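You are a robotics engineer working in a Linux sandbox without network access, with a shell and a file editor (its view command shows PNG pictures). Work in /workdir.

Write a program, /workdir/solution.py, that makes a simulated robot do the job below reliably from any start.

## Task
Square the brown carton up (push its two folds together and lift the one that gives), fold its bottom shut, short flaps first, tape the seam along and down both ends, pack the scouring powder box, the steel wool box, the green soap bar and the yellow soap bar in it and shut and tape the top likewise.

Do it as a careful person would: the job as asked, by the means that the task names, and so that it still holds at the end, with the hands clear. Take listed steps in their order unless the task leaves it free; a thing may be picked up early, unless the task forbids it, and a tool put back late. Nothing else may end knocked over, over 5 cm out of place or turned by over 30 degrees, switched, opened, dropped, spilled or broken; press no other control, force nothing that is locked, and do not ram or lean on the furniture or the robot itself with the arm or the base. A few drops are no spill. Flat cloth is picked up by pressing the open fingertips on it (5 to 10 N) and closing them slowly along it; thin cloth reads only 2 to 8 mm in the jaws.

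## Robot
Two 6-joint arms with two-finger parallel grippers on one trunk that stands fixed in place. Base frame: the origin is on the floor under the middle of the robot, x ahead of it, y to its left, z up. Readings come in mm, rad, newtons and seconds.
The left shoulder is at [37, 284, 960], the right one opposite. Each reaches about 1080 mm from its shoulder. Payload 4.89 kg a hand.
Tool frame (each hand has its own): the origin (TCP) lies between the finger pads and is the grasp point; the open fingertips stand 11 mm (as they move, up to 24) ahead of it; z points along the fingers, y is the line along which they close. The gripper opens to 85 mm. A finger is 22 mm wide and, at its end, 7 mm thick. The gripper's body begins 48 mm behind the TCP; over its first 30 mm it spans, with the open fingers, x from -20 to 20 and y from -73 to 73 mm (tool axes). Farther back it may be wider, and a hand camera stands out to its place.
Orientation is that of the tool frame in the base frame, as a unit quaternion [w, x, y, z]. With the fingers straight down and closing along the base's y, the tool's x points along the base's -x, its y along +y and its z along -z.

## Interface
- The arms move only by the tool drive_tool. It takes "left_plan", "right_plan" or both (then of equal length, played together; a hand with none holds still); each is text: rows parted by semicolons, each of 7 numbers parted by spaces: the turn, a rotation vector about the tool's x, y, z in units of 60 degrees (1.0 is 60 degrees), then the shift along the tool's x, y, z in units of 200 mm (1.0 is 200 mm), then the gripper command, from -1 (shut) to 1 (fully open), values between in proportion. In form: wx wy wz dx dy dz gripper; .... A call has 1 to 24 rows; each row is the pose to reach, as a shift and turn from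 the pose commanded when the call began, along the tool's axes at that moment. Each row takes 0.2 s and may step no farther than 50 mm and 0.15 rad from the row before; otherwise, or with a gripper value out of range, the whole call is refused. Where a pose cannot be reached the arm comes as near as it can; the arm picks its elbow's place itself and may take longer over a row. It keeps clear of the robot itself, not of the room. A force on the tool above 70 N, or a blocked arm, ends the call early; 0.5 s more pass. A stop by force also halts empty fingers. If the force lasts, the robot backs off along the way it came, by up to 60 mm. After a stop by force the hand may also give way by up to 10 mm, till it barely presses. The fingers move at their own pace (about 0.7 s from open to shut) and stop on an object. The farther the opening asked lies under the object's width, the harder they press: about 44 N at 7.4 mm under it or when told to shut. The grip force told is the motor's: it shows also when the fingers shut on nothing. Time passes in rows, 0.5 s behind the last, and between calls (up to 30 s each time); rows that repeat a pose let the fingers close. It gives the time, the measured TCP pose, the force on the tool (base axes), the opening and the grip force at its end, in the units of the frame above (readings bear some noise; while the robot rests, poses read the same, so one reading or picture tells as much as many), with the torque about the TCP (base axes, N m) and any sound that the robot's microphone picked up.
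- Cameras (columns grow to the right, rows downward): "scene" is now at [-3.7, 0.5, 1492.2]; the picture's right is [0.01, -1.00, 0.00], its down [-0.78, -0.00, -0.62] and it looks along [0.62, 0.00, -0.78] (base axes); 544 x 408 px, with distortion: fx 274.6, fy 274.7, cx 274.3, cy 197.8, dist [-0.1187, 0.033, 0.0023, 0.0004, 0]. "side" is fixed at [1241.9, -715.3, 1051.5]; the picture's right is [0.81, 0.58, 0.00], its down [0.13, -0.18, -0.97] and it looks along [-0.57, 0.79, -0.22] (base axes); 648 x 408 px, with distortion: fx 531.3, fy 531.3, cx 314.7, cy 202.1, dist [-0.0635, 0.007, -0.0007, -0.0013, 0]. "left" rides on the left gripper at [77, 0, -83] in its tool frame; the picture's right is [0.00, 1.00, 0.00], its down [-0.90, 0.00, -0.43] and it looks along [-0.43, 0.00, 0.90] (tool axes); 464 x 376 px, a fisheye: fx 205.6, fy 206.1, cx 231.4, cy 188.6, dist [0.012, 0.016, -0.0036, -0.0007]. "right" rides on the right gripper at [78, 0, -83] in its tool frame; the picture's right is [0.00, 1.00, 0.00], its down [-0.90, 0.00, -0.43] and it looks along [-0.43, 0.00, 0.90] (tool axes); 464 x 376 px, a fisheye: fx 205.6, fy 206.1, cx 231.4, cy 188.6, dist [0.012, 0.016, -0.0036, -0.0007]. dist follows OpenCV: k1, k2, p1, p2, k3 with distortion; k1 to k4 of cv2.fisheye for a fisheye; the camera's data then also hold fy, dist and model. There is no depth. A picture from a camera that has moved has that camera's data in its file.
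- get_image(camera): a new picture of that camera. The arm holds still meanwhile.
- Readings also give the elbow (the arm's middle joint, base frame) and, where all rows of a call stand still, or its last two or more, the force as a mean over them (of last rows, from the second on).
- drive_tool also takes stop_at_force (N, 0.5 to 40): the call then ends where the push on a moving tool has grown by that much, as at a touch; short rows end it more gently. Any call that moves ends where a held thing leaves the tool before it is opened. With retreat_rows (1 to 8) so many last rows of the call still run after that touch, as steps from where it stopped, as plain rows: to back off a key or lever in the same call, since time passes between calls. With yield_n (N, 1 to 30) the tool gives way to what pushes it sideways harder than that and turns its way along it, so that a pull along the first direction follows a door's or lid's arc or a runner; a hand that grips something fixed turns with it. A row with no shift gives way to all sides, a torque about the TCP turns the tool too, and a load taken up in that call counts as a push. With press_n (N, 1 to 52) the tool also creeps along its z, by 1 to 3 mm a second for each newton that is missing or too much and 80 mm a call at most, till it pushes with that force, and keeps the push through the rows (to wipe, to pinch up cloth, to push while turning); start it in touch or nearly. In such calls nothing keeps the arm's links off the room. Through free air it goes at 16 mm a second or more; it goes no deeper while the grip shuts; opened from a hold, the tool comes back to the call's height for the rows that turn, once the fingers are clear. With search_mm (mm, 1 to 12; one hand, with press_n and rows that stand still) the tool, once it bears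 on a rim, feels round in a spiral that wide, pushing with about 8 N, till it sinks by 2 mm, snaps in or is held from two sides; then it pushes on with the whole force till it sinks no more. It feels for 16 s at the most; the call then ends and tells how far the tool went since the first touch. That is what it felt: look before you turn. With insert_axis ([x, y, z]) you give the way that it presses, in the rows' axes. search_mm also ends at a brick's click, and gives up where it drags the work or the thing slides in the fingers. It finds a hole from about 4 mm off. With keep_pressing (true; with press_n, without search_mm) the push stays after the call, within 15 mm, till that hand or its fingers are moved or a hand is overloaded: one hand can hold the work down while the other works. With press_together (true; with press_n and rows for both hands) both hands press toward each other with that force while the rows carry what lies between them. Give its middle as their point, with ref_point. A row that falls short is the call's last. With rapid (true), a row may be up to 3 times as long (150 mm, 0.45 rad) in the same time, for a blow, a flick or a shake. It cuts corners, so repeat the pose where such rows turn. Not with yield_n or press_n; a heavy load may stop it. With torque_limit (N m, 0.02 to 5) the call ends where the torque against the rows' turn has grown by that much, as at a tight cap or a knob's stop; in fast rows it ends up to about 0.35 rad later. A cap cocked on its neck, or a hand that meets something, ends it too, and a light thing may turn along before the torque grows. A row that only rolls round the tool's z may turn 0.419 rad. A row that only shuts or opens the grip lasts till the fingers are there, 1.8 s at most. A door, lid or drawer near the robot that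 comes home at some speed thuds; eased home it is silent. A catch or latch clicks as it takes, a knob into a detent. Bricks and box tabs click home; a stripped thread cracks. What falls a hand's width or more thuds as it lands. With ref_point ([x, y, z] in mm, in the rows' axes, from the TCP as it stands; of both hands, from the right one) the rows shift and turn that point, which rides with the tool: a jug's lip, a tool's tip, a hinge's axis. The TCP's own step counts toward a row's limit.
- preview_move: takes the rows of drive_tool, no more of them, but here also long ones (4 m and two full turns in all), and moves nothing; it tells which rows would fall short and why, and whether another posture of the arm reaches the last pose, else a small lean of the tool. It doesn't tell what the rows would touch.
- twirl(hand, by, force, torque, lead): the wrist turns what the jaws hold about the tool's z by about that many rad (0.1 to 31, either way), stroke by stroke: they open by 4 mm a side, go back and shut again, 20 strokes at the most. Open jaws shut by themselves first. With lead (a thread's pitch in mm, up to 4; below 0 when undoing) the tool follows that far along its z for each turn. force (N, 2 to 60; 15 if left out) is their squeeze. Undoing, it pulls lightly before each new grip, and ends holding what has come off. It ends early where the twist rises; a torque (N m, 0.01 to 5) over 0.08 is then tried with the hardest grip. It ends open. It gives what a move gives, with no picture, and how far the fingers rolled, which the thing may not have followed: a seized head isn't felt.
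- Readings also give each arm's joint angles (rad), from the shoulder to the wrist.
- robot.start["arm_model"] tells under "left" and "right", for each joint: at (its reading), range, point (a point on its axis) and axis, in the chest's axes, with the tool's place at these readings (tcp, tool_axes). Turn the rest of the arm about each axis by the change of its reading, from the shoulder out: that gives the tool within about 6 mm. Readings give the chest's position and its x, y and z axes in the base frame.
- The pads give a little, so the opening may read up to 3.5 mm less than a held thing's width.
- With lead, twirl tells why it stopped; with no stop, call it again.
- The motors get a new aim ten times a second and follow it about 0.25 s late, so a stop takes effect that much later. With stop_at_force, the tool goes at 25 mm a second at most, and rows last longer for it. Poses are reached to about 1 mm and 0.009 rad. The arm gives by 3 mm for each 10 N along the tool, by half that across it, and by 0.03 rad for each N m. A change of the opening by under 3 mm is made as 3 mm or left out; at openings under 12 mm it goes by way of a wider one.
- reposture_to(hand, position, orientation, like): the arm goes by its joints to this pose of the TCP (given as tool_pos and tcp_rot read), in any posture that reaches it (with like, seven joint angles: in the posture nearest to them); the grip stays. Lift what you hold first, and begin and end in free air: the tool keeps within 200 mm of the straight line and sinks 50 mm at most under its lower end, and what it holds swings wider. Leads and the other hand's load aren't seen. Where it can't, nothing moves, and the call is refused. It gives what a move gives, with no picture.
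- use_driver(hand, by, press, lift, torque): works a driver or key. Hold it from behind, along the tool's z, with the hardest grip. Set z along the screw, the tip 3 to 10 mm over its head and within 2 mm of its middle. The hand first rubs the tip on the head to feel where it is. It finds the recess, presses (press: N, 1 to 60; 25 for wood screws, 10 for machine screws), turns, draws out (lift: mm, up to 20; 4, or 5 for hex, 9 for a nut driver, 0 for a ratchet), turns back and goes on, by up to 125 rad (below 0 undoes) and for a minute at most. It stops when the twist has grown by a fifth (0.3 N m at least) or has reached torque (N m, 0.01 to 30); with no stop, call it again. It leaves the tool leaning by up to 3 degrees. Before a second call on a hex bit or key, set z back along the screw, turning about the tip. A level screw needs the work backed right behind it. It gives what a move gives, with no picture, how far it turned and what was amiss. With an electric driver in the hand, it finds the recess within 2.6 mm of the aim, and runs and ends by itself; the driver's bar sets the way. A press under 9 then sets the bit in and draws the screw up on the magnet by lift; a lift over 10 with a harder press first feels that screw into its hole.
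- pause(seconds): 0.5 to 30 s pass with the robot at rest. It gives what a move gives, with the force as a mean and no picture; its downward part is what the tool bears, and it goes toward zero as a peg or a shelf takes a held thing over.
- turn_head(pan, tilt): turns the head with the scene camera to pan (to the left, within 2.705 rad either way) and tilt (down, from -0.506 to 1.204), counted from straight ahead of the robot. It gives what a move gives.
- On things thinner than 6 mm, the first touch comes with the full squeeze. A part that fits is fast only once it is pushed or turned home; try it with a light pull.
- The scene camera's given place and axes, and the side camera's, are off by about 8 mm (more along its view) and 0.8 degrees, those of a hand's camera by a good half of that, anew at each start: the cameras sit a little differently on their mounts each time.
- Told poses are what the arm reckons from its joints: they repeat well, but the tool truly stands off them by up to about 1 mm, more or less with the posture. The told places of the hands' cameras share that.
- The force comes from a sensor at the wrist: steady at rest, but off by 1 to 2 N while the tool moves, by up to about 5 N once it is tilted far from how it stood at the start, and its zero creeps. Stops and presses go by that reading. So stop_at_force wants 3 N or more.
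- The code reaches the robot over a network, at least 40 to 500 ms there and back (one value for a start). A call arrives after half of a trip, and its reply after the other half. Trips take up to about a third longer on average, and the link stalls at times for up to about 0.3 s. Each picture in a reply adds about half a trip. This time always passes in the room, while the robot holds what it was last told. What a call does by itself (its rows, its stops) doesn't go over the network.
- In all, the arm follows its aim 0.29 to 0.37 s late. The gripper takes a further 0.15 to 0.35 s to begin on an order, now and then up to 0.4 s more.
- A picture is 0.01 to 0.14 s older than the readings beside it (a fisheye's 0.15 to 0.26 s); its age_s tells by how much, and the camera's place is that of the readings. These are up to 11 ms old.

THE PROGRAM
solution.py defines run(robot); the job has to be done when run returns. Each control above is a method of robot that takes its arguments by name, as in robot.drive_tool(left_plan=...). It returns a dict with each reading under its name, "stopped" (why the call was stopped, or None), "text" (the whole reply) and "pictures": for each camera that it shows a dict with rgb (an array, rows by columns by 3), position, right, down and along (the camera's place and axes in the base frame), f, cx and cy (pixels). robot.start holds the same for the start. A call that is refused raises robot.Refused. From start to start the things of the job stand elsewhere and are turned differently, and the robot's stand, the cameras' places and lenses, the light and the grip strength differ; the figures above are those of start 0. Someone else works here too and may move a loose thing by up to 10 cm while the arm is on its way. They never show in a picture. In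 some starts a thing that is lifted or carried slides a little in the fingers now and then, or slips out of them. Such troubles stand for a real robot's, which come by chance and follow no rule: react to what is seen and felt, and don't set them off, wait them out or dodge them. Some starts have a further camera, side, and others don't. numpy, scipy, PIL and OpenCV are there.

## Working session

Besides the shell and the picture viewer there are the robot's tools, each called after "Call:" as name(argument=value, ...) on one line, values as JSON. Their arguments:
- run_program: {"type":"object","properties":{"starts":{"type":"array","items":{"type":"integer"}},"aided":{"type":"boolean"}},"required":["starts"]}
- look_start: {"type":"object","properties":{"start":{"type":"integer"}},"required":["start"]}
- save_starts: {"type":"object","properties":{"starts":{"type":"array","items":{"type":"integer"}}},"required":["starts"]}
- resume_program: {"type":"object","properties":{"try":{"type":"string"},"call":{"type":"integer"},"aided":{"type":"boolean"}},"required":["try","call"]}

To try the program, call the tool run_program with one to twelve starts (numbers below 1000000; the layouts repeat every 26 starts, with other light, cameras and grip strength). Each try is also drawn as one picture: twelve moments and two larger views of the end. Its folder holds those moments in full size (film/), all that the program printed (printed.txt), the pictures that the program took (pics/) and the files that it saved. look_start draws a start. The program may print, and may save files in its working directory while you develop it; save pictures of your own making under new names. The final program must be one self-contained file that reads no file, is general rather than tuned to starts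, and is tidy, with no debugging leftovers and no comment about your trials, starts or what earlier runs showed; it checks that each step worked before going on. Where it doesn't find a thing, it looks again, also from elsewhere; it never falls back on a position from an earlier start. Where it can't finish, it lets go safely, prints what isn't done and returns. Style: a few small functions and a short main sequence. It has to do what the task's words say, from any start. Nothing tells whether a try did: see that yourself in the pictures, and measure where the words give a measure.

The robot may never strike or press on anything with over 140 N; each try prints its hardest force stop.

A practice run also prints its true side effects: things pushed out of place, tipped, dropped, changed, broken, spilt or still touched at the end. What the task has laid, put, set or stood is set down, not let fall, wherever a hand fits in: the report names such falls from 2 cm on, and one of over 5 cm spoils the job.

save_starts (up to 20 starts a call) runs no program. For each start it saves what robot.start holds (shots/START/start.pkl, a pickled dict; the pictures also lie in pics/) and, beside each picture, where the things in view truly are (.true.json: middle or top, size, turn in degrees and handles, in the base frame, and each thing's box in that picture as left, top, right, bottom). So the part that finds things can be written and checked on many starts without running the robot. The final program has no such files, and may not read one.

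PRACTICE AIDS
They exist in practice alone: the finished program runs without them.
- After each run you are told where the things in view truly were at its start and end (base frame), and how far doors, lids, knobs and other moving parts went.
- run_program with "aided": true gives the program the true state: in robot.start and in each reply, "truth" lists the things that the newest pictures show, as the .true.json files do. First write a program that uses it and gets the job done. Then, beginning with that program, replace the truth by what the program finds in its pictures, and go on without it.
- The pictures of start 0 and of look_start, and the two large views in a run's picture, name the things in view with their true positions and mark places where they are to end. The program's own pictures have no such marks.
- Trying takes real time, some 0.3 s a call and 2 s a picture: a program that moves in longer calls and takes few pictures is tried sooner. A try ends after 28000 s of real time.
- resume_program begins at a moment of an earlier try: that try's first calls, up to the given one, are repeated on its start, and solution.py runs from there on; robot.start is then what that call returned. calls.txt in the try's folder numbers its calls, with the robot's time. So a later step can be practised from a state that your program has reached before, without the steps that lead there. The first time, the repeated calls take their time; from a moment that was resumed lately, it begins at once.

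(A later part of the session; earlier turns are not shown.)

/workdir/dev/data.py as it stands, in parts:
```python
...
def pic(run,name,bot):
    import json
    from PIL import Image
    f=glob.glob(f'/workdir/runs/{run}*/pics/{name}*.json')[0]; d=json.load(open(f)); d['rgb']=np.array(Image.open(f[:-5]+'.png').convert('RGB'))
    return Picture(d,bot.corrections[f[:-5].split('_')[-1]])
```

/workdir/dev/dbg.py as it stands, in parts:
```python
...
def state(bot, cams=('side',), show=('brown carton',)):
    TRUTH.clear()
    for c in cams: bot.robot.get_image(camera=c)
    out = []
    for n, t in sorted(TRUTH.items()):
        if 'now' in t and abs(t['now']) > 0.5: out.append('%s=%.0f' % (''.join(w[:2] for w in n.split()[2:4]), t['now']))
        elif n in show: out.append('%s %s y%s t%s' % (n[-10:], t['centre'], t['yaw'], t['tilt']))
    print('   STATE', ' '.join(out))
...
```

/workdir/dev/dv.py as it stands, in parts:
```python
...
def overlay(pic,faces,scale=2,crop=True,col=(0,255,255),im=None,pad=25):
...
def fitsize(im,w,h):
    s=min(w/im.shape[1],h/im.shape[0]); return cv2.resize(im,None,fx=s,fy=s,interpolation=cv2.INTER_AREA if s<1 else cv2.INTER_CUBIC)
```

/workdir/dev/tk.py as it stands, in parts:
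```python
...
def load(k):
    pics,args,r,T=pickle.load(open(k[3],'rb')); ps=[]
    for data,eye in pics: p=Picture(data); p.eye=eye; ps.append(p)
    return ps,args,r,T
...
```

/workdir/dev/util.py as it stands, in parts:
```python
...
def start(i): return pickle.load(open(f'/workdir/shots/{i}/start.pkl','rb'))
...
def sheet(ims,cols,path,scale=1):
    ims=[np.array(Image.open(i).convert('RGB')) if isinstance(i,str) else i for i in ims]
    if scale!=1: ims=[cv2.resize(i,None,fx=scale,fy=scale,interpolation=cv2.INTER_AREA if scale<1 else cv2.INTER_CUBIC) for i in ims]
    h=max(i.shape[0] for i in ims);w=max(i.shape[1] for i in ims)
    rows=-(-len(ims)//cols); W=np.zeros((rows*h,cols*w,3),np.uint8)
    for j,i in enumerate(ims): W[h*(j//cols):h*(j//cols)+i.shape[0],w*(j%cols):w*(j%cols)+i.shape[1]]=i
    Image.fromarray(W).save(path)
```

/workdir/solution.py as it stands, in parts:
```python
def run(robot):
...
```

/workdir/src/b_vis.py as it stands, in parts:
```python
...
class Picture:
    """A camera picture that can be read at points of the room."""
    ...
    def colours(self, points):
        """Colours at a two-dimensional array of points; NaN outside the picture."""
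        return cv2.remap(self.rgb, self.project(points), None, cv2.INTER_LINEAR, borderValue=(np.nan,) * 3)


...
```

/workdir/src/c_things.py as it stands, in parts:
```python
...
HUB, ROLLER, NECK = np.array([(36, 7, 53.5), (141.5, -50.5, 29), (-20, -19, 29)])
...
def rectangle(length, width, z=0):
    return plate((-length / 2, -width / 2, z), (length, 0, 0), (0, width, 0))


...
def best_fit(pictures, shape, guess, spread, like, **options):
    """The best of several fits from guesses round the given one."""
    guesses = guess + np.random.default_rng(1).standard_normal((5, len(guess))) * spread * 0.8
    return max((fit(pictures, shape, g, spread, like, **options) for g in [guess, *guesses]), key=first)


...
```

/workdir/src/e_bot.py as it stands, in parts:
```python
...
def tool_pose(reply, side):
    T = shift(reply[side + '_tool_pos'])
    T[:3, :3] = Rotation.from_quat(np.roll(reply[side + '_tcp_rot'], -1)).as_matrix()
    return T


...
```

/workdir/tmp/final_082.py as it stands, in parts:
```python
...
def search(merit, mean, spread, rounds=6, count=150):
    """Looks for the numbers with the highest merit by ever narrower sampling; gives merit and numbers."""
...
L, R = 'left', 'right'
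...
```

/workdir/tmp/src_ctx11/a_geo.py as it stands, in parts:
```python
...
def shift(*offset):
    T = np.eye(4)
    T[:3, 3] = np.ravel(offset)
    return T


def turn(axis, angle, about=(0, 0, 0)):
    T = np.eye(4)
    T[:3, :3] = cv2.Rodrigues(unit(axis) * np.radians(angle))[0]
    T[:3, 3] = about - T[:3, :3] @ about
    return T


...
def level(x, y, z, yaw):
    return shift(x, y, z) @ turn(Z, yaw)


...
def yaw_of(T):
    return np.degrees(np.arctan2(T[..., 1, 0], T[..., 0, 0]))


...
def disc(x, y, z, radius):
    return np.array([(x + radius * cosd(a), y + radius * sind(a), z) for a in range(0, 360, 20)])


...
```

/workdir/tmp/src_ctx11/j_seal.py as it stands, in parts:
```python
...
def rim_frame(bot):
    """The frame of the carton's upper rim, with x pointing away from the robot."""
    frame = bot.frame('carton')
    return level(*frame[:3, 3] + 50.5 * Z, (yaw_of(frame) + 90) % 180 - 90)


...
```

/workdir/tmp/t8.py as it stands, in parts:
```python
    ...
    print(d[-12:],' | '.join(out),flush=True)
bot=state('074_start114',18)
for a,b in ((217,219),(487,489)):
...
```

View /workdir/tmp/a.png

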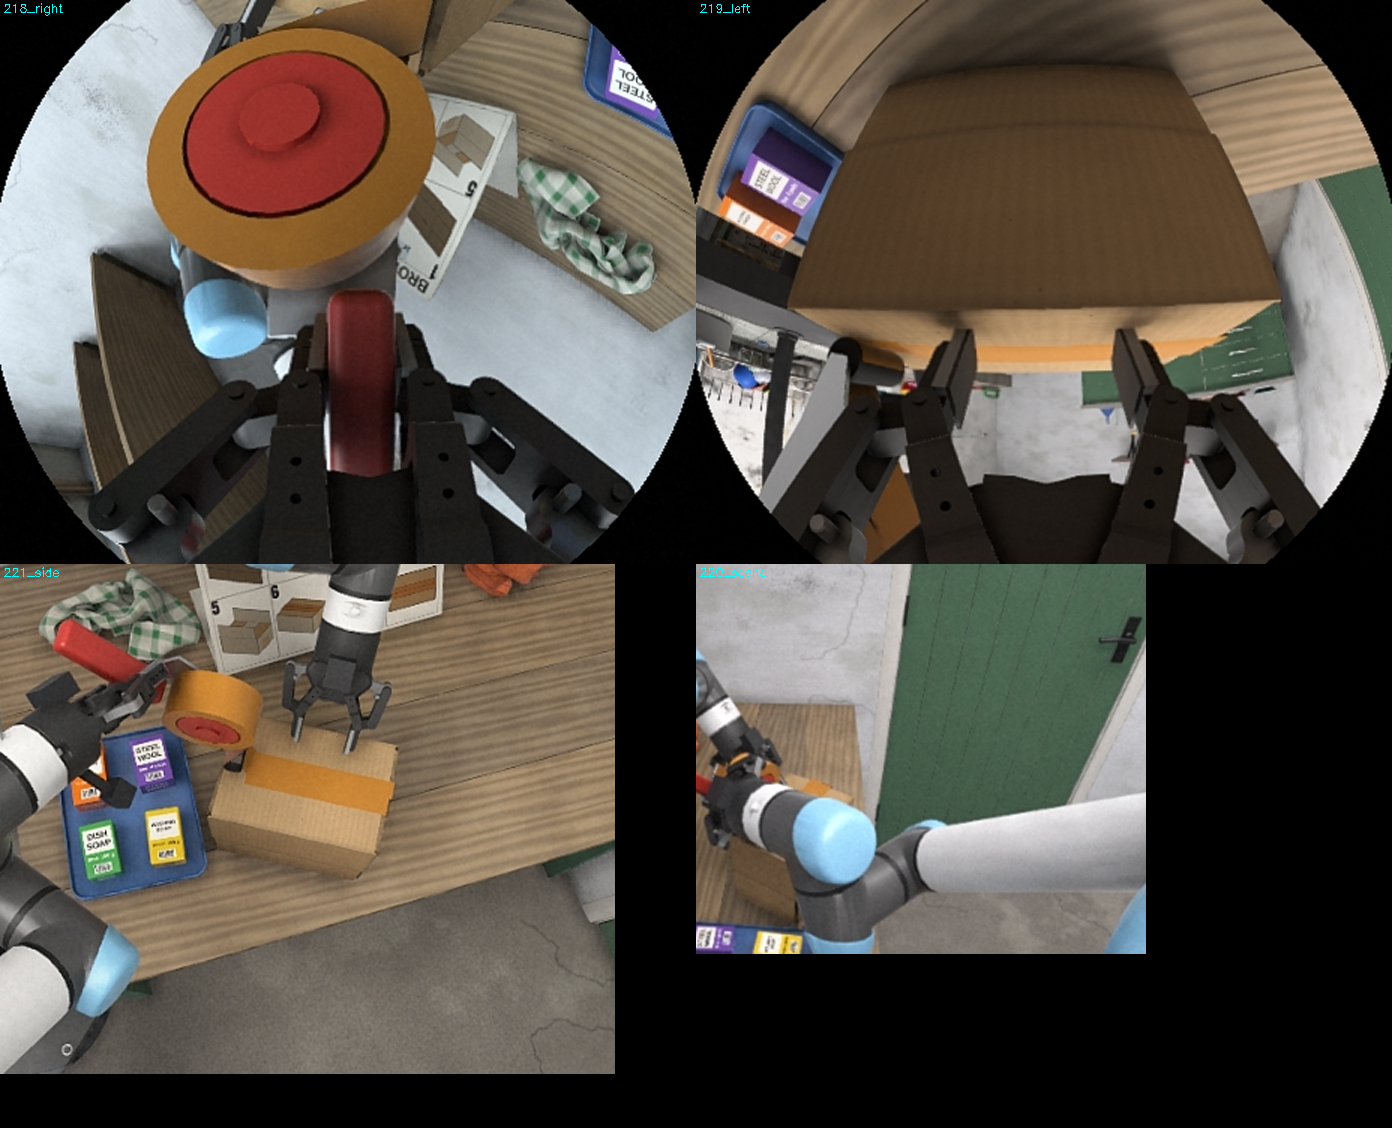

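```bash
cd /workdir && cat dev/data.py && cat src/c_things.py | sed -n 1,75p && cat > tmp/t1.py <<'E'
import glob
exec(''.join(open(f).read() for f in sorted(glob.glob('/workdir/src/*.py'))))
np.set_printoptions(precision=2,suppress=True)
rim=level(705.3,25.7,907.5,-30.2)
for r,c,yaw,tilt in (({'right_tool_pos': [538.2, 128.8, 1087.6], 'right_tcp_rot': [0.563, -0.543, 0.622, -0.034]},[577,107,1061],-25,94),({'right_tool_pos': [447.0, 162.1, 979.9], 'right_tcp_rot': [0.6, -0.589, 0.503, -0.2]},[491,136,974],-27,92)):
    G=tool_pose(r,R)@inv(GRASP)
    print('nominal centre',at(G,(0,0,29)),'true',c,'yaw',yaw_of(G),yaw,'tilt',np.degrees(np.arccos(G[2,2])),tilt)
    print(' roller nominal in rim',at(inv(rim)@G,ROLLER),' centre err in gun frame',at(inv(G),c)-(0,0,29))
E
python tmp/t1.py
```

```text
exec(open('/workdir/dev/world.py').read())
def log(*a,**k): print(*a)
def looks(pattern='0[4-9][0-9]'):
    """(run, n, cam, data, truth dict, correction, table)"""
    for d in sorted(glob.glob(f'/workdir/runs/{pattern}*')):
        ss=sorted(glob.glob(d+'/state_*.pkl'),key=lambda f:int(f.split('_')[-1][:-4]))
        if not ss: continue
        try: st=pickle.load(open(ss[-1],'rb'))
        except Exception: continue
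        for f in sorted(glob.glob(d+'/look_*.pkl')):
            n,cam=f[:-4].split('_')[-2:]
            if cam=='side': continue
            r=pickle.load(open(f,'rb'))
            yield d.split('/')[-1],int(n),cam,r['pictures'][cam],{t['name']:t for t in r.get('truth') or []},st['corrections'][cam],st['table']
def pic(run,name,bot):
    import json
    from PIL import Image
    f=glob.glob(f'/workdir/runs/{run}*/pics/{name}*.json')[0]; d=json.load(open(f)); d['rgb']=np.array(Image.open(f[:-5]+'.png').convert('RGB'))
    return Picture(d,bot.corrections[f[:-5].split('_')[-1]])
# ---------------------------------------------------------------- what the things look like

PADS = [face for side in (43.2, -43.2) for face in (
    np.array([(x, side, z) for x, z in ((11, -25.3), (11, 6.7), (8, 11), (-8, 11), (-11, 6.7), (-11, -25.3))]),
    plate((11, side, -25.3), (0, 0.16 * side, 0), (0, 0, 32)))]

GOODS = {'scouring powder box': ((22, 9, 0.44), (100, 55, 38)),
         'steel wool box': ((268, 22, 0.26), (80, 55, 36)),
         'green soap bar': ((144, 34, 0.26), (85, 52, 30)),
         'yellow soap bar': ((62, 18, 0.34), (85, 52, 30))}
TABLE, TRAY, FLAT = (1200, 800, 0), (210, 260, 13), (370, 253, 8)
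LEAFLET = plate((-210, 0, 0), (420, 0, 0), (0, 124, 265))
TRAY_FLOOR = 4

# The tape gun lies on its side plate; x points to its head, z is up.
HUB, ROLLER, NECK = np.array([(36, 7, 53.5), (141.5, -50.5, 29), (-20, -19, 29)])
HANDLE = block((-152, -29, 14), (-27, -9, 44))
GUN = HANDLE + [disc(*HUB, 37)]
GUN_WIDTHS = (58, 52, 30, 22)  # across its head, its roll and both ways across its handle

# Its skin, as rings of points that stand for like areas: colour, points, outward normals.
RING = disc(0, 0, 0, 1)
GUN_SKIN = ([(red, (x, -19, 29) + RING[:, ::-1] * (0, 11, 16), RING[:, ::-1]) for x in range(-148, -30, 16)]
            + [(like, HUB + radius * RING, Z) for like, radius in ((red, 15), (red, 30), (AMBER, 42), (AMBER, 50))]
            + [(AMBER, HUB - down * Z + 54 * RING, RING) for down in range(3, 48, 7)]
            + [(AMBER, ROLLER + up * Z + 12 * RING, RING) for up in (-14, 14)]
            + [(AMBER, (36, 7, 4) + 46 * RING[1:8], -Z)]
            + [(steel, disc(x, -8 - x / 5, 0, 30 - x / 6), -Z) for x in (-20, 15, 50, 85)])

# The erected carton's frame lies amid its walls; x runs along its seams, z toward its top.
OUTSIDE = np.array([114, 79, 52.5])
TUBE, OPEN_BOX, SHUT_BOX = ((-OUTSIDE - bottom * Z, OUTSIDE + top * Z) for bottom, top in ((74, 74), (0, 74), (0, 0)))
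LYING, UPSIDE_DOWN = turn(X, -90), turn(X, 180)

COVERS = {'robot': [((-200, -560, 650), (170, 560, 800)), ((-10, -490, 800), (130, 490, 1020)),
                    ((-110, -45, 800), (10, 45, 1420)), ((-150, -100, 1450), (60, 100, 1650))],
          'table': [((-600, -400, -60), (600, 400, 0))],
          'clutter, wall and shelf': [((-600, 130, 0), (600, 400, 65)), ((-1500, 400, -700), (1500, 600, 1500)),
                                      ((-600, 60, 715), (900, 420, 1500))],
          'leaflet': [((-210, 0, 0), (210, 100, 297))],
          'tray': [((-105, -130, 0), (105, 130, 15))],
          'flat carton': [((0, -127, 0), (370, 127, 12)), ((370, -65, 0), (410, 65, 12))],
          'gun': [((-20, -62, 0), (154, 62, 58)), ((-153, -30, 0), (-20, -8, 46))],
          **{name: [((-a / 2, -b / 2, 0), (a / 2, b / 2, c))] for name, (_, (a, b, c)) in GOODS.items()}}


def rectangle(length, width, z=0):
    return plate((-length / 2, -width / 2, z), (length, 0, 0), (0, width, 0))


def box(size):
    return block((-size[0] / 2, -size[1] / 2, 0), (size[0] / 2, size[1] / 2, size[2]))


def patch(like, length, width, margin):
    """The pattern of a rectangle that has a look which its surroundings lack."""
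    share = length * width / ((length + 2 * margin) * (width + 2 * margin))
    return [(like, rectangle(length, width), 1 / (1 - share)),
            (like, rectangle(length + 2 * margin, width + 2 * margin), -1 / (1 - share))]


def best_fit(pictures, shape, guess, spread, like, **options):
    """The best of several fits from guesses round the given one."""
    guesses = guess + np.random.default_rng(1).standard_normal((5, len(guess))) * spread * 0.8
    return max((fit(pictures, shape, g, spread, like, **options) for g in [guess, *guesses]), key=first)


def camera_correction(picture, tool):
    """How far a hand camera truly sits from its told place, in its own axes, judged by the open finger pads."""
    score, offset = best_fit([picture], lambda *offset: [at(tool @ shift(offset), face) for face in PADS],
                             np.zeros(3), (4, 4, 5), dark, contrast=1, pitch=2)
    return score, picture.axes @ tool[:3, :3] @ -offset


def settle(pictures, faces, height, guess, spread, like, **options):
nominal centre [ 573.93  107.04 1068.25] true [577, 107, 1061] yaw -30.672237079969232 -25 tilt 90.96448393222245 94
 roller nominal in rim [-100.09    5.07   20.69]  centre err in gun frame [ 7.22 -2.77 -1.46]
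nominal centre [486.38 138.14 979.57] true [491, 136, 974] yaw -31.037372133947997 -27 tilt 90.62203244539359 92
 roller nominal in rim [-138.41  -13.91  -33.03]  centre err in gun frame [ 6.93 -2.94 -0.51]
```

```bash
cd /workdir && cat src/b_vis.py && cat dev/world.py && cat runs/082_start141/pics/183_right.json | head -c 1500
```

```text
# ---------------------------------------------------------------- pictures


def ramp(value, low, high):
    return np.clip((value - low) / (high - low), 0, 1)


def white_balanced(rgb):
    """A picture without its colour cast, which shows in its lightest and in its darkest parts."""
    pixels = rgb[abs(rgb.max(-1) - 0.5) < 0.47]
    lightest = pixels[pixels.min(1) >= np.percentile(pixels.min(1), 97)]
    darkest = pixels[pixels.max(1) <= np.percentile(pixels.max(1), 10)]
    cast = np.sqrt(lightest.mean(0) * darkest.mean(0))
    return np.minimum(rgb * cast.max() / cast, 1)


class Picture:
    """A camera picture that can be read at points of the room."""

    def __init__(self, data, correction=(0, 0, 0)):
        self.data = data
        self.axes = np.array([data['right'], data['down'], data['along']])
        self.eye = data['position'] + correction @ self.axes
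        self.rgb = white_balanced(cv2.GaussianBlur(np.asarray(data['rgb'], np.float32), (0, 0), 0.6) / 255)

    def project(self, points):
        ray = (points - self.eye) @ self.axes.T
        k, across = self.data['dist'], norm(ray[..., :2], axis=-1) + 1e-9
        off = np.arctan2(across, ray[..., 2])
        if self.data['model'] == 'fisheye':
            scale = off * np.polyval([*k[::-1], 1], off ** 2) / across
            x, y = ray[..., 0] * scale, ray[..., 1] * scale
            seen = off < 1.09
        else:
            a, b = (ray[..., i] / np.maximum(ray[..., 2], 1) for i in (0, 1))
            r2 = a * a + b * b
            scale = np.polyval([k[4], k[1], k[0], 1], r2)
            x = a * scale + 2 * k[2] * a * b + k[3] * (r2 + 2 * a * a)
            y = b * scale + 2 * k[3] * a * b + k[2] * (r2 + 2 * b * b)
            seen = off < 1.05
        pixel = np.stack([self.data['cx'] + self.data['f'] * x, self.data['cy'] + self.data['fy'] * y], -1)
        return np.where(seen[..., None], pixel, -9).astype(np.float32)

    def colours(self, points):
        """Colours at a two-dimensional array of points; NaN outside the picture."""
        return cv2.remap(self.rgb, self.project(points), None, cv2.INTER_LINEAR, borderValue=(np.nan,) * 3)


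def hsv(colours):
    return np.moveaxis(cv2.cvtColor(np.nan_to_num(colours), cv2.COLOR_RGB2HSV), -1, 0)


def tint(hue, width, saturation):
    """A measure from 0 to 1 of how well colours have a hue and at least a saturation."""
    def likeness(colours):
        h, s, v = hsv(colours)
        off = abs((h - hue + 180) % 360 - 180) - 10 * ramp(v, 0.88, 0.98)  # overexposure shifts hues
        return ramp(off / width, 1.4, 0.6) * ramp(s - saturation, -0.08, 0.08) * ramp(v, 0.06, 0.14)
    return likeness


AMBER, BLUE, BROWN = tint(33, 12, 0.56), tint(216, 16, 0.36), tint(32, 20, 0.22)


def red(colours):
    """Full red, or the light pink that glare makes of it."""
    return np.maximum(tint(0, 11, 0.5)(colours), tint(355, 7, 0.26)(colours) * ramp(hsv(colours)[2], 0.7, 0.8))


def dark(colours):
    return ramp(hsv(colours)[2], 0.55, 0.3)


def robot_grey(colours):
    _, s, v = hsv(colours)
    return ramp(v, 0.3, 0.2) * ramp(s * v, 0.09, 0.05)


def card(colours):
    """Brown that is lighter and fuller than most of the brown in view, which is the table's."""
    _, s, v = hsv(colours)
    brown = BROWN(colours)
    common = brown >= min(0.5, brown.max())
    return brown * ramp(s / (np.median(s[common]) + 0.01) + v / (np.median(v[common]) + 0.01), 1.9, 2.4)


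def white(colours):
    _, s, v = hsv(colours)
    return ramp(s, 0.3, 0.18) * ramp(v, 0.4, 0.6)


def steel(colours):
    return 0.8 * ramp(hsv(colours)[1], 0.25, 0.12) * (1 - robot_grey(colours))


CELL = 4
GROUND = np.stack(np.meshgrid(np.arange(100, 1900, CELL), np.arange(-1100, 1000, CELL), 0, indexing='ij'), -1)[:, :, 0]


def spot(pictures, height, patches, yaws, near=(800, 0), within=800):
    """Finds a level pattern of patches (likeness, outline, weight); gives its score and x, y, yaw."""
    reach = int(max(norm(outline[:, :2], axis=1).max() for _, outline, _ in patches) / CELL) + 2
    i, j = np.nonzero(norm(GROUND[..., :2] - near[:2], axis=-1) < within + reach * CELL)
    ground = GROUND[i.min():i.max(), j.min():j.max()]
    allowed = norm(ground[..., :2] - near[:2], axis=-1) < within
    views = [picture.colours(ground + height * Z) for picture in pictures]
    weights = [1 - robot_grey(view) for view in views]
    maps = {like: np.float32(sum(like(v) * w for v, w in zip(views, weights)) / np.maximum(sum(weights), 0.5))
            for like, _, _ in patches}
    best = (-np.inf, None)
    for yaw in yaws:
        kernels = {like: 0 for like in maps}
        for like, outline, weight in patches:
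            corners = np.int32((at(turn(Z, yaw), outline)[:, 1::-1] / CELL + reach) * 16)
            mask = cv2.fillPoly(np.zeros((2 * reach + 1,) * 2, np.float32), [corners], 1, shift=4)
            kernels[like] += mask * weight / mask.sum()
        score = sum(cv2.filter2D(maps[like], -1, kernels[like], borderType=cv2.BORDER_CONSTANT) for like in maps)
        score *= allowed
        if score.max() > best[0]:
            best = (score.max(), np.array([*ground.reshape(-1, 3)[score.argmax(), :2], yaw], float))
    return best


def point_counts(faces, pitch):
    return np.concatenate([1 + norm(face - np.roll(face, -1, 0), axis=1) // pitch for face in faces]).astype(int)


def edge_points(faces, counts):
    """Points along the faces' edges, the edges' directions and the middles of their faces."""
    starts, ends = np.vstack(faces), np.vstack([np.roll(face, -1, 0) for face in faces])
    middles = np.vstack([face * 0 + face.mean(0) for face in faces])
    edge = np.repeat(np.arange(len(starts)), counts)
    share = np.concatenate([(np.arange(n) + 0.5) / n for n in counts])[:, None]
    return starts[edge] + share * (ends - starts)[edge], (ends - starts)[edge], middles[edge]


def hidden(points, eye, faces):
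    """Which points lie behind one of the faces."""
    result = np.zeros(len(points), bool)
    for face in faces:
        normal = unit(np.cross(face[1] - face[0], face[2] - face[1]))
        behind = (points - face[0]) @ normal * np.sign((eye - face[0]) @ normal) < -1
        sides = (points - eye) @ unit(np.cross(face - eye, np.roll(face, -1, 0) - eye)).T
        result |= behind & ((sides > 0.3).all(1) | (sides < -0.3).all(1))
    return result


OFFSETS = np.arange(-90, 91) * 0.0025


def edge_profiles(picture, points, normals, like, contrast):
    """For each edge point, how much each offset along its outward normal looks like that edge."""
    reach = norm(points - picture.eye, axis=1)[:, None, None] * OFFSETS[:, None]
    colours = picture.colours(points[:, None] + normals[:, None] * reach)
    inner, outer = np.roll(colours, 3, 1), np.roll(colours, -3, 1)
    change = np.log((inner + 0.05) / (outer + 0.05))
    light = change.mean(-1, keepdims=True)
    step = np.tanh(3 * abs(light[..., 0]) + 6 * norm(change - light, axis=-1))
    profiles = np.nan_to_num(like(inner) * (contrast * step + (1 - contrast) * (1 - like(outer))))
    profiles[:, :4] = profiles[:, -4:] = 0
    return profiles


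def fit(pictures, shape, guess, spread, like, contrast=0.0, pitch=8):
    """Adjusts the numbers of shape(*numbers), a list of faces, till its edges lie on the pictures' edges.

    Gives the mean edge score and the numbers.
    """
    numbers, spread = np.array(guess, float), np.array(spread, float)
    draws = np.random.default_rng(0).standard_normal((8, 600, len(numbers)))
    counts = point_counts(shape(*numbers), pitch)
    for scale in (1, 0.4, 0.12):
        faces = shape(*numbers)
        points, ways, middles = edge_points(faces, counts)
        slopes = np.stack([edge_points(shape(*numbers + 0.01 * d), counts)[0] - points for d in np.diag(spread)], -1)
        profiles, gains = [], []
        for picture in pictures:
            ray = points - picture.eye
            normals = unit(np.cross(ray, ways))
            normals *= np.sign(np.sum(normals * (points - middles), 1, keepdims=True))
            seen = ~hidden(points + 2.5 * unit(middles - points), picture.eye, faces)
            seen &= np.isfinite(picture.colours(points[None])[0, :, 0])
            if seen.any():
                profiles.append(edge_profiles(picture, points[seen], normals[seen], like, contrast))
                gains.append(np.einsum('mi,mik->mk', normals / norm(ray, axis=1, keepdims=True), slopes)[seen])
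        if not profiles:
            return 0.0, numbers
        profiles, gains = np.vstack(profiles), np.vstack(gains) * 100 / 0.0025
        mean, root = np.zeros(len(numbers)), scale * np.eye(len(numbers))
        for draw in draws:
            tries = mean + draw @ root.T
            blurred = gaussian_filter1d(profiles, 0.7 + 0.2 * np.median(norm(gains @ root, axis=1)), axis=1)
            index = np.clip(np.rint(tries @ gains.T).astype(int) + 90, 0, 180)
            score = blurred[np.arange(len(gains)), index].mean(1)
            score -= 0.002 * np.sum(((numbers - guess) / spread + tries) ** 2, 1)
            best = tries[np.argsort(-score)[:40]]
            mean = best.mean(0)
            root = np.linalg.cholesky(np.atleast_2d(np.cov(best.T)) + 0.08 * root @ root.T)
        numbers += mean * spread
    index = np.clip(np.rint(gains @ mean).astype(int) + 90, 2, 178)
    return np.max([profiles[np.arange(len(gains)), index + d] for d in (-2, 0, 2)], 0).mean(), numbers


exec(open('/workdir/dev/dv.py').read())
W=pickle.load(open('/workdir/tmp/worlds.pkl','rb'))
class Fake:
    def __init__(s,i): s.start=start(i)
def world(i):
    w=dict(W[i]); T=truth(i); bot=Bot(Fake(i)); tb=w['table']; z=tb[2,3]
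    if (inv(tb)@w['leaflet'])[1,1]<0: tb=tb@turn(Z,180)
    p=at(inv(tb),w['tray'][:3,3])[:2]-(152-600,236-400)
    if norm(p)>45: tb=tb@shift(*p,0)
    w['table']=tb; bot.table=z
    for n,F in (('table',tb),('clutter, wall and shelf',tb),('leaflet',w['leaflet']@turn(X,-25)),('tray',w['tray']),('gun',w['gun']),('flat carton',w['flat'])): bot.note(n,F)
    g=GUNS.get(i) or ('red tape gun' in T and (*T['red tape gun']['centre'][:2],T['red tape gun']['yaw']))
    if g: bot.note('gun',level(g[0],g[1],z,yaw_of(w['gun'])+(g[2]-yaw_of(w['gun'])+45)%90-45))
    for n,(_,s) in GOODS.items():
        t=T[n]; bot.note(n,level(*t['centre'][:2],z+4,t['yaw']+90))
    return bot,w
def xy(F): return '(%4.0f %4.0f %4.0f)'%(F[0,3],F[1,3],yaw_of(F))
def names(beats,tag=''):
    out=[]
    for k,b in enumerate(beats):
        for s in b: out+=[f'{tag}{k}{s[0]}']
        if len(b)==2: out.append(f'{tag}{k}sep')
    return out
def tight(m,nm,k=5):
    m=np.array(m)[:,0]; return ' '.join('%s=%.0f'%(nm[j],m[j]) for j in np.argsort(m)[:k])
GUNS={6:(1106,3,83),8:(1068,193,97),11:(1098,89,105),14:(1047,-74,79),15:(1090,196,112),21:(1100,-64,78),1:(1152,-357,38)}
def face(K): k=abs(K[2,:3]).argmax(); return 'uvw'[k]+'-+'[int(K[2,k]>0)]
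def desc(K): return '%s(%.0f %.0f %.0f)'%(face(K),K[0,3],K[1,3],(np.degrees(np.arctan2(*K[1::-1,0 if abs(K[2,0])<.5 else 2]))+90)%180-90)
def why(bot,s,T,o,without=(),load=(),lim=35):
    j,sl=joints_for(s,T); c,r=body(s,j,o,load); out='sl%.0f'%sl
    for n,so in bot.solids.items():
        if n in without: continue
        d=clearance((c[:,None],r[:,None]),so); d[:8]+=100*(n in('table','tray'))
        if d.min()<lim: out+=' %s:%.0f#%d'%(n[:8],d.min(),d.argmin())
    return out
def state(run,k):
    bot=Bot(Fake(0)); bot.__dict__.update(pickle.load(open(sorted(glob.glob(f'/workdir/runs/{run}*'))[0]+f'/state_{k}.pkl','rb'))); bot.loads={a:Load(*b) for a,b in bot.loads.items()}; return bot
{"position": [813.5, -174.8, 1019.6], "right": [-0.8452, 0.531, 0.0602], "down": [0.0929, 0.0351, 0.9951], "along": [0.5263, 0.8466, -0.079], "f": 205.6, "cx": 231.4, "cy": 188.6, "fy": 206.1, "dist": [0.012, 0.016, -0.0036, -0.0007], "model": "fisheye", "age_s": 0.209}
```

```bash
cd /workdir && cat dev/dv.py && cat > tmp/t2.py <<'E'
exec(open('/workdir/dev/data.py').read())
bot=state('083',8)
print(bot.corrections)
r=pickle.load(open('/workdir/runs/083_start141/look_148_right.pkl','rb'))
d=r['pictures'][R]
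def camT(d):
    T=shift(d['position']); T[:3,:3]=np.transpose([d['right'],d['down'],d['along']]); return T
M=inv(camT(d))@tool_pose(r,R)
def grasp(slide, sag, droop): return inv(shift(slide, 0, sag) @ turn(Y, droop, GRASP[:3, 3])) @ GRASP
ims=[]
for p in (Picture(d,bot.corrections[R]),pic('082_start141','183_right',bot),pic('084','218_right',bot),pic('085','2[2-9]?_right',bot)):
    tl=camT(p.data)@M
    sc,n=best_fit([p], lambda *n: [at(tl @ inv(grasp(*n)), f) for f in GUN], np.zeros(3), (4, 2, 4), red, pitch=4)
    print('%.2f'%sc,n, 'roller', at(GRASP@inv(grasp(*n)),ROLLER)-ROLLER)
print([t for t in r['truth'] if 'gun' in t['name']], at(tool_pose(r,R)@inv(GRASP),(0,0,29)))
E
python tmp/t2.py
```

```text
import sys,json,glob,pickle,time
sys.path.insert(0,'/workdir/dev')
from util import truth,start,loadpic,sheet,plane
for _f in sorted(glob.glob('/workdir/src/*.py')): exec(compile(open(_f).read(),_f,'exec'))
np.set_printoptions(precision=2,suppress=True,linewidth=200)
def overlay(pic,faces,scale=2,crop=True,col=(0,255,255),im=None,pad=25):
    if im is None: im=cv2.resize(np.asarray(pic.data['rgb']),None,fx=scale,fy=scale,interpolation=cv2.INTER_CUBIC)
    counts=np.concatenate([np.ceil(norm(f-np.roll(f,-1,0),axis=1)/4)+1 for f in faces]).astype(int)
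    P,_,M=edge_points(faces,counts); P=P[~hidden(P+2.5*unit(M-P),pic.eye,faces)]
    uv=pic.project(P); uv=(uv[(uv>0).all(1)]+.5)*scale-.5
    for u,v in uv: cv2.circle(im,(int(round(u)),int(round(v))),0 if scale<2 else 1,col,-1)
    if crop and len(uv):
        a=np.maximum(uv.min(0)-pad,0).astype(int); b=(uv.max(0)+pad).astype(int); im=im[a[1]:b[1],a[0]:b[0]]
    return im
def tool(r,s):
    T=shift(r[s+'_tool_pos']); T[:3,:3]=Rotation.from_quat(r[s+'_tcp_rot'],scalar_first=True).as_matrix(); return T
def fitsize(im,w,h):
    s=min(w/im.shape[1],h/im.shape[0]); return cv2.resize(im,None,fx=s,fy=s,interpolation=cv2.INTER_AREA if s<1 else cv2.INTER_CUBIC)
{'left': array([-1.62, -0.96, -4.8 ]), 'right': array([-5.49,  1.26, -1.66]), 'scene': (0, 0, 0)}Traceback (most recent call last):
  File "/workdir/tmp/t2.py", line 8, in <module>
    M=inv(camT(d))@tool_pose(r,R)
                   ~~~~~~~~~^^^^^
  File "/workdir/src/e_bot.py", line 12, in tool_pose
    T = shift(reply[side + '_tool_pos'])
              ~~~~~^^^^^^^^^^^^^^^^^^^^
KeyError: 'right_tool_pos'
```

```bash
cd /workdir && python - <<'E'
import re
s=open('tmp/t2.py').read()
s=s.replace("M=inv(camT(d))@tool_pose(r,R)","""import json
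d0=json.load(open(sorted(glob.glob('/workdir/shots/11/pics/*right.json'))[0])); M=inv(camT(d0))@tool_pose(start(11),R); print(inv(M))""").replace(", at(tool_pose(r,R)@inv(GRASP),(0,0,29)))",")")
open('tmp/t2.py','w').write(s)
E
python tmp/t2.py
```

```text
{'left': array([-1.62, -0.96, -4.8 ]), 'right': array([-5.49,  1.26, -1.66]), 'scene': (0, 0, 0)}
[[ -0.    -0.9   -0.43  76.86]
 [  1.    -0.    -0.     0.2 ]
 [ -0.    -0.43   0.9  -84.21]
 [  0.     0.     0.     1.  ]]
0.56 [ 3.64 -1.83 -1.46] roller [3.58 0.   2.85]
0.50 [2.72 4.9  1.52] roller [2.65 0.   0.02]
0.38 [ 2.19 -2.8  -2.53] roller [2.01 0.   5.29]
0.30 [ 2.23 -3.3  -3.18] roller [1.95 0.   6.89]
[{'name': 'red tape gun', 'centre': [886.0, -86.0, 1000.0], 'size': [307.0, 125.0, 58.0], 'yaw': 150.0, 'tilt': 90, 'foot_top_z': [843.0, 1158.0], 'handles': [[876.0, -80.0, 1095.0]]}]
```

```bash
cd /workdir && cat >> tmp/t2.py <<'E'
rim=level(705.3,25.7,907.5,-30.2)
tl=tool_pose({'right_tool_pos': [538.2, 128.8, 1087.6], 'right_tcp_rot': [0.563, -0.543, 0.622, -0.034]},R)
model=GUN+[disc(141.5,-50.5,z,12) for z in (3,55)]+[disc(36,7,z,54) for z in (4,53.5)]
ims=[]
for n in ((2.2,-2.8,-2.5),(7.2,1.3,3.8)):
    for p,crop in ((pic('084','218_right',bot),(80,0,330,376)),(pic('084','219_left',bot),(30,170,200,340))):
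        fs=[at(tl@inv(grasp(*n)),f) for f in model]+[at(rim,rectangle(228,158,2)),at(rim,rectangle(228,48,2.5))]
        im=overlay(p,fs,4,False)[crop[1]*4:crop[3]*4,crop[0]*4:crop[2]*4]
        ims.append(fitsize(im,700,700))
sheet(ims,2,'/workdir/tmp/a.png')
E
python tmp/t2.py >/dev/null
```

```text
(no output)
```

View /workdir/tmp/a.png

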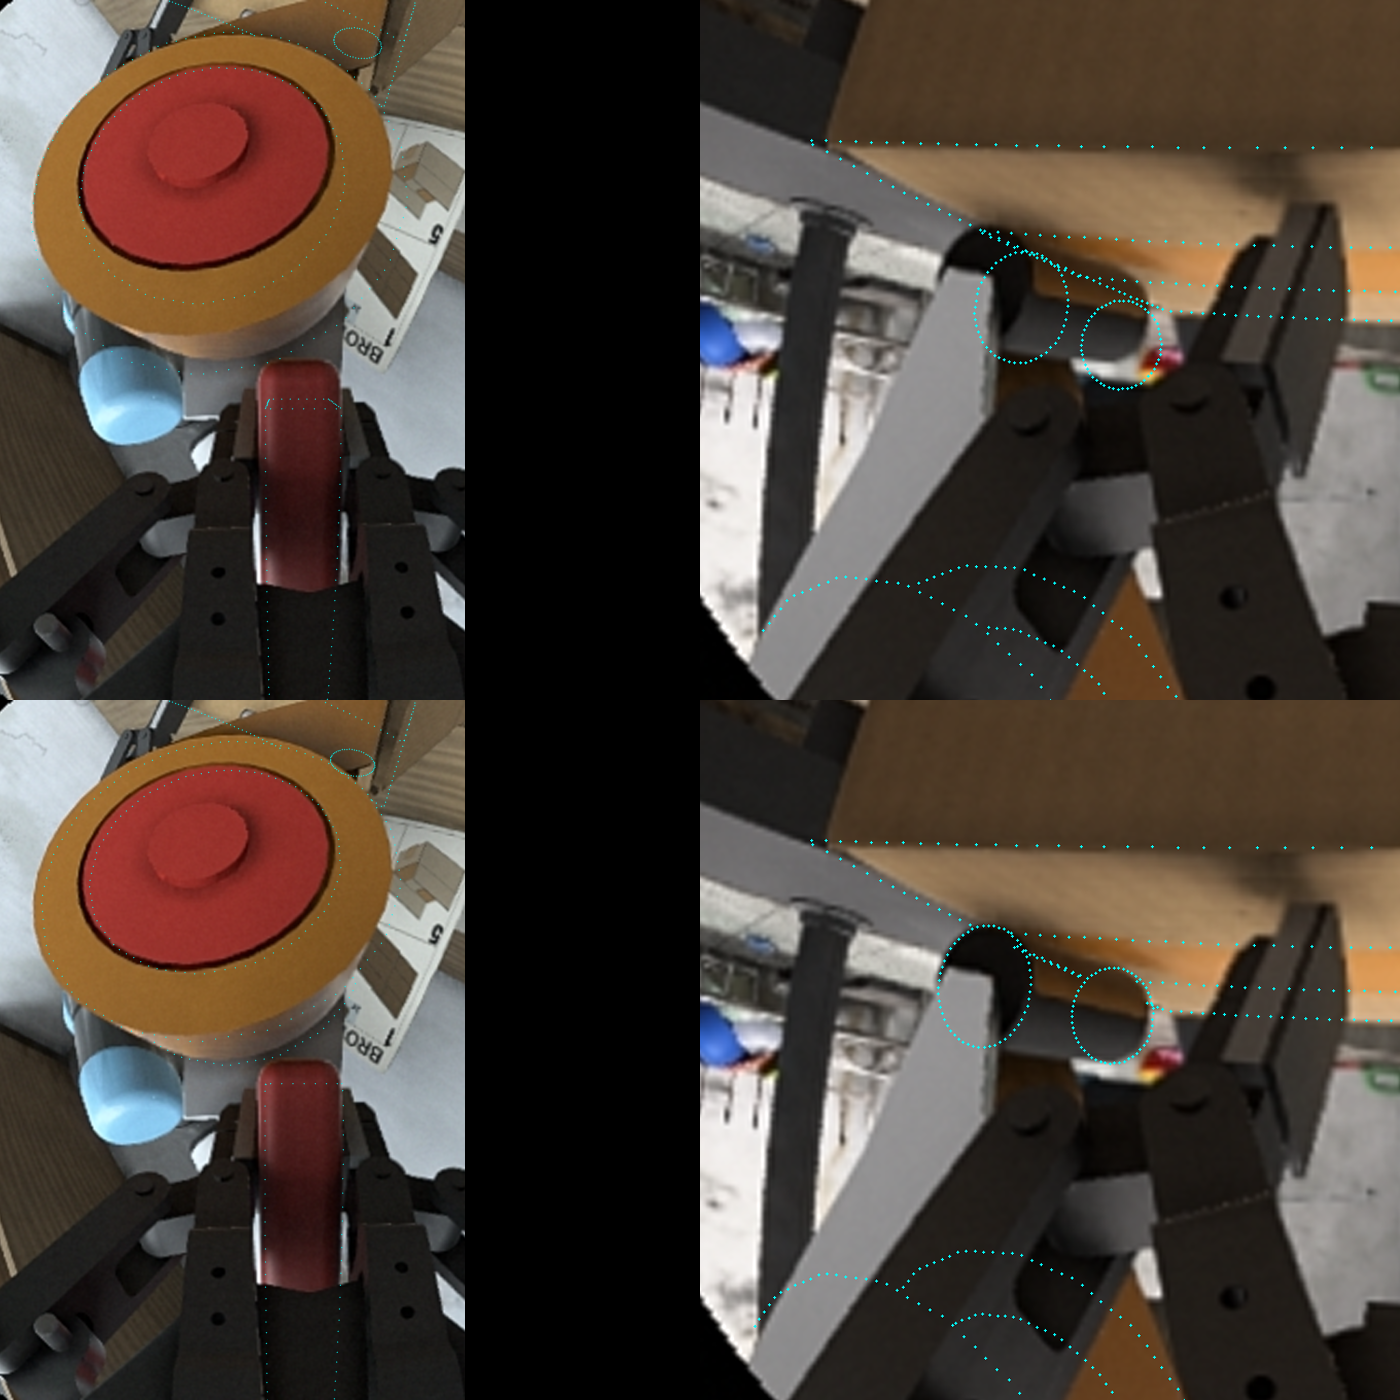

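```bash
cd /workdir
cat > tmp/t3.py <<'E'
import glob,re,numpy as np
np.set_printoptions(precision=1,suppress=True,linewidth=200)
for d in sorted(glob.glob('/workdir/runs/0[6-8]*')):
    try: L=open(d+'/log.txt').read().splitlines()
    except: continue
    if not re.search('/0(69|71|74|83)',d): continue
    out=[]
    for i,l in enumerate(L):
        if 'gun_in_hand' not in l: continue
        segs=[[]]
        for m in L[i+1:]:
            if m.startswith('   roll'):
                segs.append([])
                if len(segs)==5: break
            g=re.search(r'\| r(\d+) \[([^\]]*)\] F\[([^\]]*)\] w([\d.]+)g?(\d*)(.*)',m)
            if g: segs[-1].append((int(g[1]),np.array(g[2].split(),float),np.array(g[3].split(),float),float(g[4]),g[5],'rip' in g[6]))
        if len(segs)<5: continue
        for k in (0,3):
            s=segs[k][k>0:]; f0=s[0][2]
            t=''
            for n,p,f,w,g,r in s[1:]:
                F=np.linalg.norm((f-f0)[:2])
                if F>3.2 or r: t+=('|' if n>3 else ' ')+'%.1f'%F+'r'*r
            out.append(t+' w%.0f'%(10*(max(x[3] for x in s)-s[0][3])))
    print(d[14:17],d[23:],'g'+g if out else '',' ## '.join(out))
E
python tmp/t3.py
```

```text
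069 102 g36  3.8 4.6r 4.5 5.1|4.1r 5.9|4.8|5.2r w0 ##  5.6r|4.0r 5.2|5.6 5.9r w0 ##  3.9 4.8r|4.6r 4.6 5.9|4.8r|6.4 w0 ##  1.8r 5.2|5.0r|4.7 6.6 4.6r 4.7 6.0 w0
069 78  
069 79 g41  3.3 4.3r 4.8|4.2r 4.8|5.0|4.6r 5.1 w3 ##  4.9r|4.4r 6.4|5.2 4.7r w0 ##  4.5r 4.6 5.1|4.5r 4.7|5.7|5.4r w0 ##  5.1r|5.3r|6.2 4.0r 6.2 w0
069 81 g32  3.7 3.8 4.9r|4.5r 5.3|5.2|5.1r w0 ##  3.8r 5.5|5.0r|5.3 5.0r w0 ##  3.6 4.1r 4.7 5.4|4.9r|4.7 5.4|5.2r w3 ##  2.0r 5.3|4.8r|5.1 5.3r w0
069 84 g43  3.7r 4.1 4.7|3.3r 5.3|3.9 5.4|5.6r w2 ##  5.4r|4.0 4.5r 6.3|5.5 5.7r w0 ##  3.2 4.1r 4.2 4.6 6.1|4.9r|5.6|5.1r w0 ##  3.8r 5.7|4.4r 5.4|4.8 7.0r w0
069 87 g29  4.5r 4.3 4.1 5.5|5.1|4.6r 4.8|4.9r w2 ##  3.3 5.3r|4.6r 6.6|4.9r 5.3 w0 ##  4.3r 4.9|4.5r 5.2|4.9|5.1r w2 ##  4.7r 5.6|5.1r|5.3 5.8r w0
069 88 g30  3.3 4.1 4.6 5.2|4.1r 5.1|3.8r 5.6|5.1r w4 ##  3.4 4.7|4.9r|5.1r 4.4 6.0 w0 ##  2.5r 3.5 4.7 4.8|4.7r 5.3|5.1|4.5r 5.4 w4 ##  5.2r|5.7r|5.9 4.9r w0
069 89 g40  5.2|3.3r 5.4|4.9r|5.3r w0 ##  4.7r|5.4r|5.5 5.6r w0 ##  3.7 4.5r 4.9|4.7r 5.4|4.6 5.7|5.2r w0 ##  5.2r|3.8r 6.3|4.9 7.0r w0
069 93 g24  4.0r 4.1 4.7|4.7|4.1r 5.0|3.8r 4.6 w8 ##  3.8 4.3 5.7r|5.3r|4.9 5.1r w4 ##  3.4 3.7r 4.7 4.9|4.5r 4.4 4.9|4.0 4.7|4.6r w8 ##  5.3r|4.8r|5.2r 5.1 w4
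069 96 g37  4.1 4.6r 4.8|3.8r 5.6|4.8|4.8r w0 ##  5.6r|5.2r|5.6 4.7r 5.0 w0 ##  3.3 4.8r 5.0|5.0r|5.5|5.2r w0 ##  4.0r 5.6|5.1r|5.5 5.4r w0
069 97 g39  3.8 3.7 4.8r|4.8r|4.2 5.0|5.3r w0 ##  5.2|4.6r 5.5|5.0 7.0r w0 ##  3.9r 4.4 5.5|5.5r|4.2 5.2|5.3r w4 ##  5.3r|4.8r|5.6 5.1r w0
069 99 g25  3.7r 4.7 4.4 4.8|4.5r 4.7 5.5|5.3|4.0r 4.9 w8 ##  5.0r|5.1r|4.9 5.0r w4 ##  3.5 3.9 4.2r 4.6 5.2|3.8r 4.7|4.3|4.7r w8 ##  4.0r 5.9|5.9r|5.2 6.0r w0
071 100 g41  4.4 4.6r 5.0|4.1r 4.9|5.1|4.9r w0 ##  5.4r|5.4r|5.6 3.8r 6.2 w0 ##  4.0r 4.5 5.4|4.5r 5.1|5.4|5.1r w0 ##  5.6r|5.0r|5.0 5.3r w0
071 104 g21  3.9 4.8|3.6r 4.5 4.8|4.6r 5.0|4.0 4.5 w8 ##  5.1r|4.4r 5.1|5.0 5.2r w8 ##  3.9 4.4r 4.9|3.9r 4.5 4.9|3.6 4.2 4.4|4.1r w12 ##  4.8r|4.8r|4.8 5.7r w4
071 117 g30  3.6 3.8 4.6r 4.9|5.0r|5.4|4.9r w0 ##  3.5r 5.6|4.6r 5.5|5.8 6.3r w0 ##  3.9r 4.8|4.0r 4.7|5.3|4.7r 5.6 w3 ##  4.9r|3.9r 5.8|5.8 4.6r 5.2 w0
071 80 g42  3.2r 4.7|4.0r 5.5|4.7 5.5|4.5r 5.3 w0 ##  4.2r 5.6|4.8r|5.9 4.5r 6.1 w0 ##  3.9 4.7r|4.6r 4.9|5.3|5.0r w0 ##  4.7r|4.8r|5.0 6.0r w0
071 82 g23  3.8 3.7 4.6 4.6|4.3r 5.0|4.4r|4.2 w8 ##  4.1r 4.6 5.0|4.4r 5.4|4.3r 5.0 w8 ##  3.3 3.9r 4.2 4.5 4.8|4.3r|4.3|4.5r w8 ##  5.4r|5.0r|5.0 4.8r w3
071 83 g26  4.2r 4.3 4.2 4.5|4.1 5.0|4.3r 4.3|4.0r w11 ##  3.5 5.2r|5.0r|5.3r 5.3 w3 ##  3.7 3.5 3.7r 4.6 5.0|4.0r 5.1|4.2 5.0|5.2r w6 ##  4.3r 4.7|4.8r|5.1r 5.2 w3
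071 85 g23  4.3r 4.4 4.3|4.0r 4.6 4.7|4.5|4.2r w9 ##  3.4 5.6r|5.4r|5.1 5.4r w0 ##  3.2 3.9r 4.0 4.3 4.2 4.8|4.2r|3.9|4.2r w9 ##  4.8r|5.0r|5.5 5.2r w3
071 86 g32  4.2 4.8 5.0r|3.9r 5.8|5.5|5.1r w0 ##  5.0|4.8r|5.6 5.4r w0 ##  5.1|4.2 5.5r|4.8|4.7r 4.9 w0 ##  3.7 5.5r|4.4r 5.0|6.1 6.0r w0
071 90 g21  4.0 4.6r 4.8|4.6 5.4|4.8r|4.6r 5.4 w3 ##  4.2r 5.1|4.6r 6.1|4.4 5.5 5.4r w3 ##  3.9 4.3r 4.6 4.8|4.1r 4.8|4.9|5.3r w3 ##  3.5 5.5r|5.7r|4.5 5.5 4.2r 5.9 w3
071 92 g24  3.5 4.4 4.5 4.9|4.4r 4.6 5.2|4.3r|4.0r w9 ##  5.1r|5.3r|4.6r 5.3 4.9 w9 ##  3.6 4.3r 4.2 4.8|4.6r 4.7|4.7|4.0r w9 ##  4.7r|4.9r|4.8 5.2r w3
071 95 g20  3.3 3.6 5.1|4.4r 4.7 4.7|4.2r 4.5 4.5 5.3|4.6 5.0 w6 ##  4.2 4.6 4.7 4.8r|4.8r|5.2r 4.6 5.1 w6 ##  3.2 4.0r 4.5 4.6 4.7|4.3r 4.5 4.8|4.6|4.4r w9 ##  3.2 4.8r|3.9r 4.6 4.6 4.7|5.2r 5.1r w9
071 98 g35  3.8 4.2 4.8|4.5r 5.7|4.8r|4.4 4.7 w0 ##  4.9r|5.4r|5.0 4.9r w0 ##  4.1r 4.2 4.8|4.5r 5.3|5.1|4.8r w4 ##  4.4r 5.7|5.2r|4.9 5.3r w0
074 113 g29  4.4r 5.0|4.1r 5.2|4.4 5.1|5.2r w2 ##  4.8r|4.5r 4.3 5.4|4.8r 4.7 w2 ##  3.5 4.2r 4.6 4.8|5.1r|5.1|4.5r 5.1 w2 ##  6.3r|4.4r 5.4|6.3 4.2r 6.1 w0
074 114 g20  3.7 4.3 5.0|4.6r 5.0|4.4r 4.8|4.7 w7 ##  3.9r 4.3 3.9 5.5|4.9r|5.2r 5.2 w7 ##  3.7 4.0r 4.7 4.4 4.5|4.0r 4.7 4.7|4.2|4.5r w10 ##  3.8r 5.1|4.6r 5.4|4.3r 4.1r w10
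074 126 g22  3.8r 3.9 4.1 4.4|3.5 4.0 4.5|3.4r|4.2r w12 ##  4.2 4.4r 4.5 5.2|4.4r 5.1|5.0r 4.6 w8 ##  4.0r 4.5 4.6 4.3 4.0|3.8r 4.4|4.2|4.2r w12 ##  4.4r 4.8|3.8r 5.4|5.1 4.1r 4.6 w8
083 141 g39  4.0 4.7 5.5|4.5r 4.4 4.9|5.2r|4.3 6.0 w0 ##  3.9 4.7|5.1r|5.0 4.6r 5.6 w0
```

```bash
cd /workdir && cat > tmp/t4.py <<'E'
exec(open('/workdir/dev/data.py').read())
# rectified end walls after the bottom tape, from the hand pictures of steps 9..11
def walls(run,steps=(9,10,11)):
    d=sorted(glob.glob(f'/workdir/runs/{run}*'))[0]; best={}
    bot=state(run,9); n0=bot.calls; n1=state(run,10).calls+8
    rim=rim_frame(bot)
    for f in sorted(glob.glob(d+'/look_*.pkl')):
        n,cam=f[:-4].split('_')[-2:]; n=int(n)
        if not n0-2<=n<=n1: continue
        p=Picture(pickle.load(open(f,'rb'))['pictures'][cam],bot.corrections[cam])
        for s in (1,-1):
            v=at(inv(rim),p.eye)-(114*s,0,-25); q=s*v[0]/norm(v)**2
            if q>best.get(s,(0,))[0]:
                pts=at(rim,[[(114*s,y,z) for y in np.arange(-60,60,.6)] for z in np.arange(15,-75,-.6)])
                im=np.uint8(np.clip(np.nan_to_num(p.colours(pts))*1.5,0,1)*255)
                for z in (2.5,-50.5): im[int((15-z)/.6),:12]=(0,255,255)
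                cv2.putText(im,run[9:]+(' far' if s>0 else ' near'),(3,12),0,.4,(0,255,255),1)
                best[s]=(q,im)
    return [best[s][1] if s in best else np.zeros((150,200,3),np.uint8) for s in (1,-1)]
ims=[]
for r in ['083_start141','071_start104','071_start82','071_start95','071_start98','074_start114','071_start86','069_start88','069_start97','069_start102','069_start79','071_start100']: ims+=walls(r)
sheet(ims,6,'/workdir/tmp/a.png')
E
python tmp/t4.py
```

```text
(no output)
```

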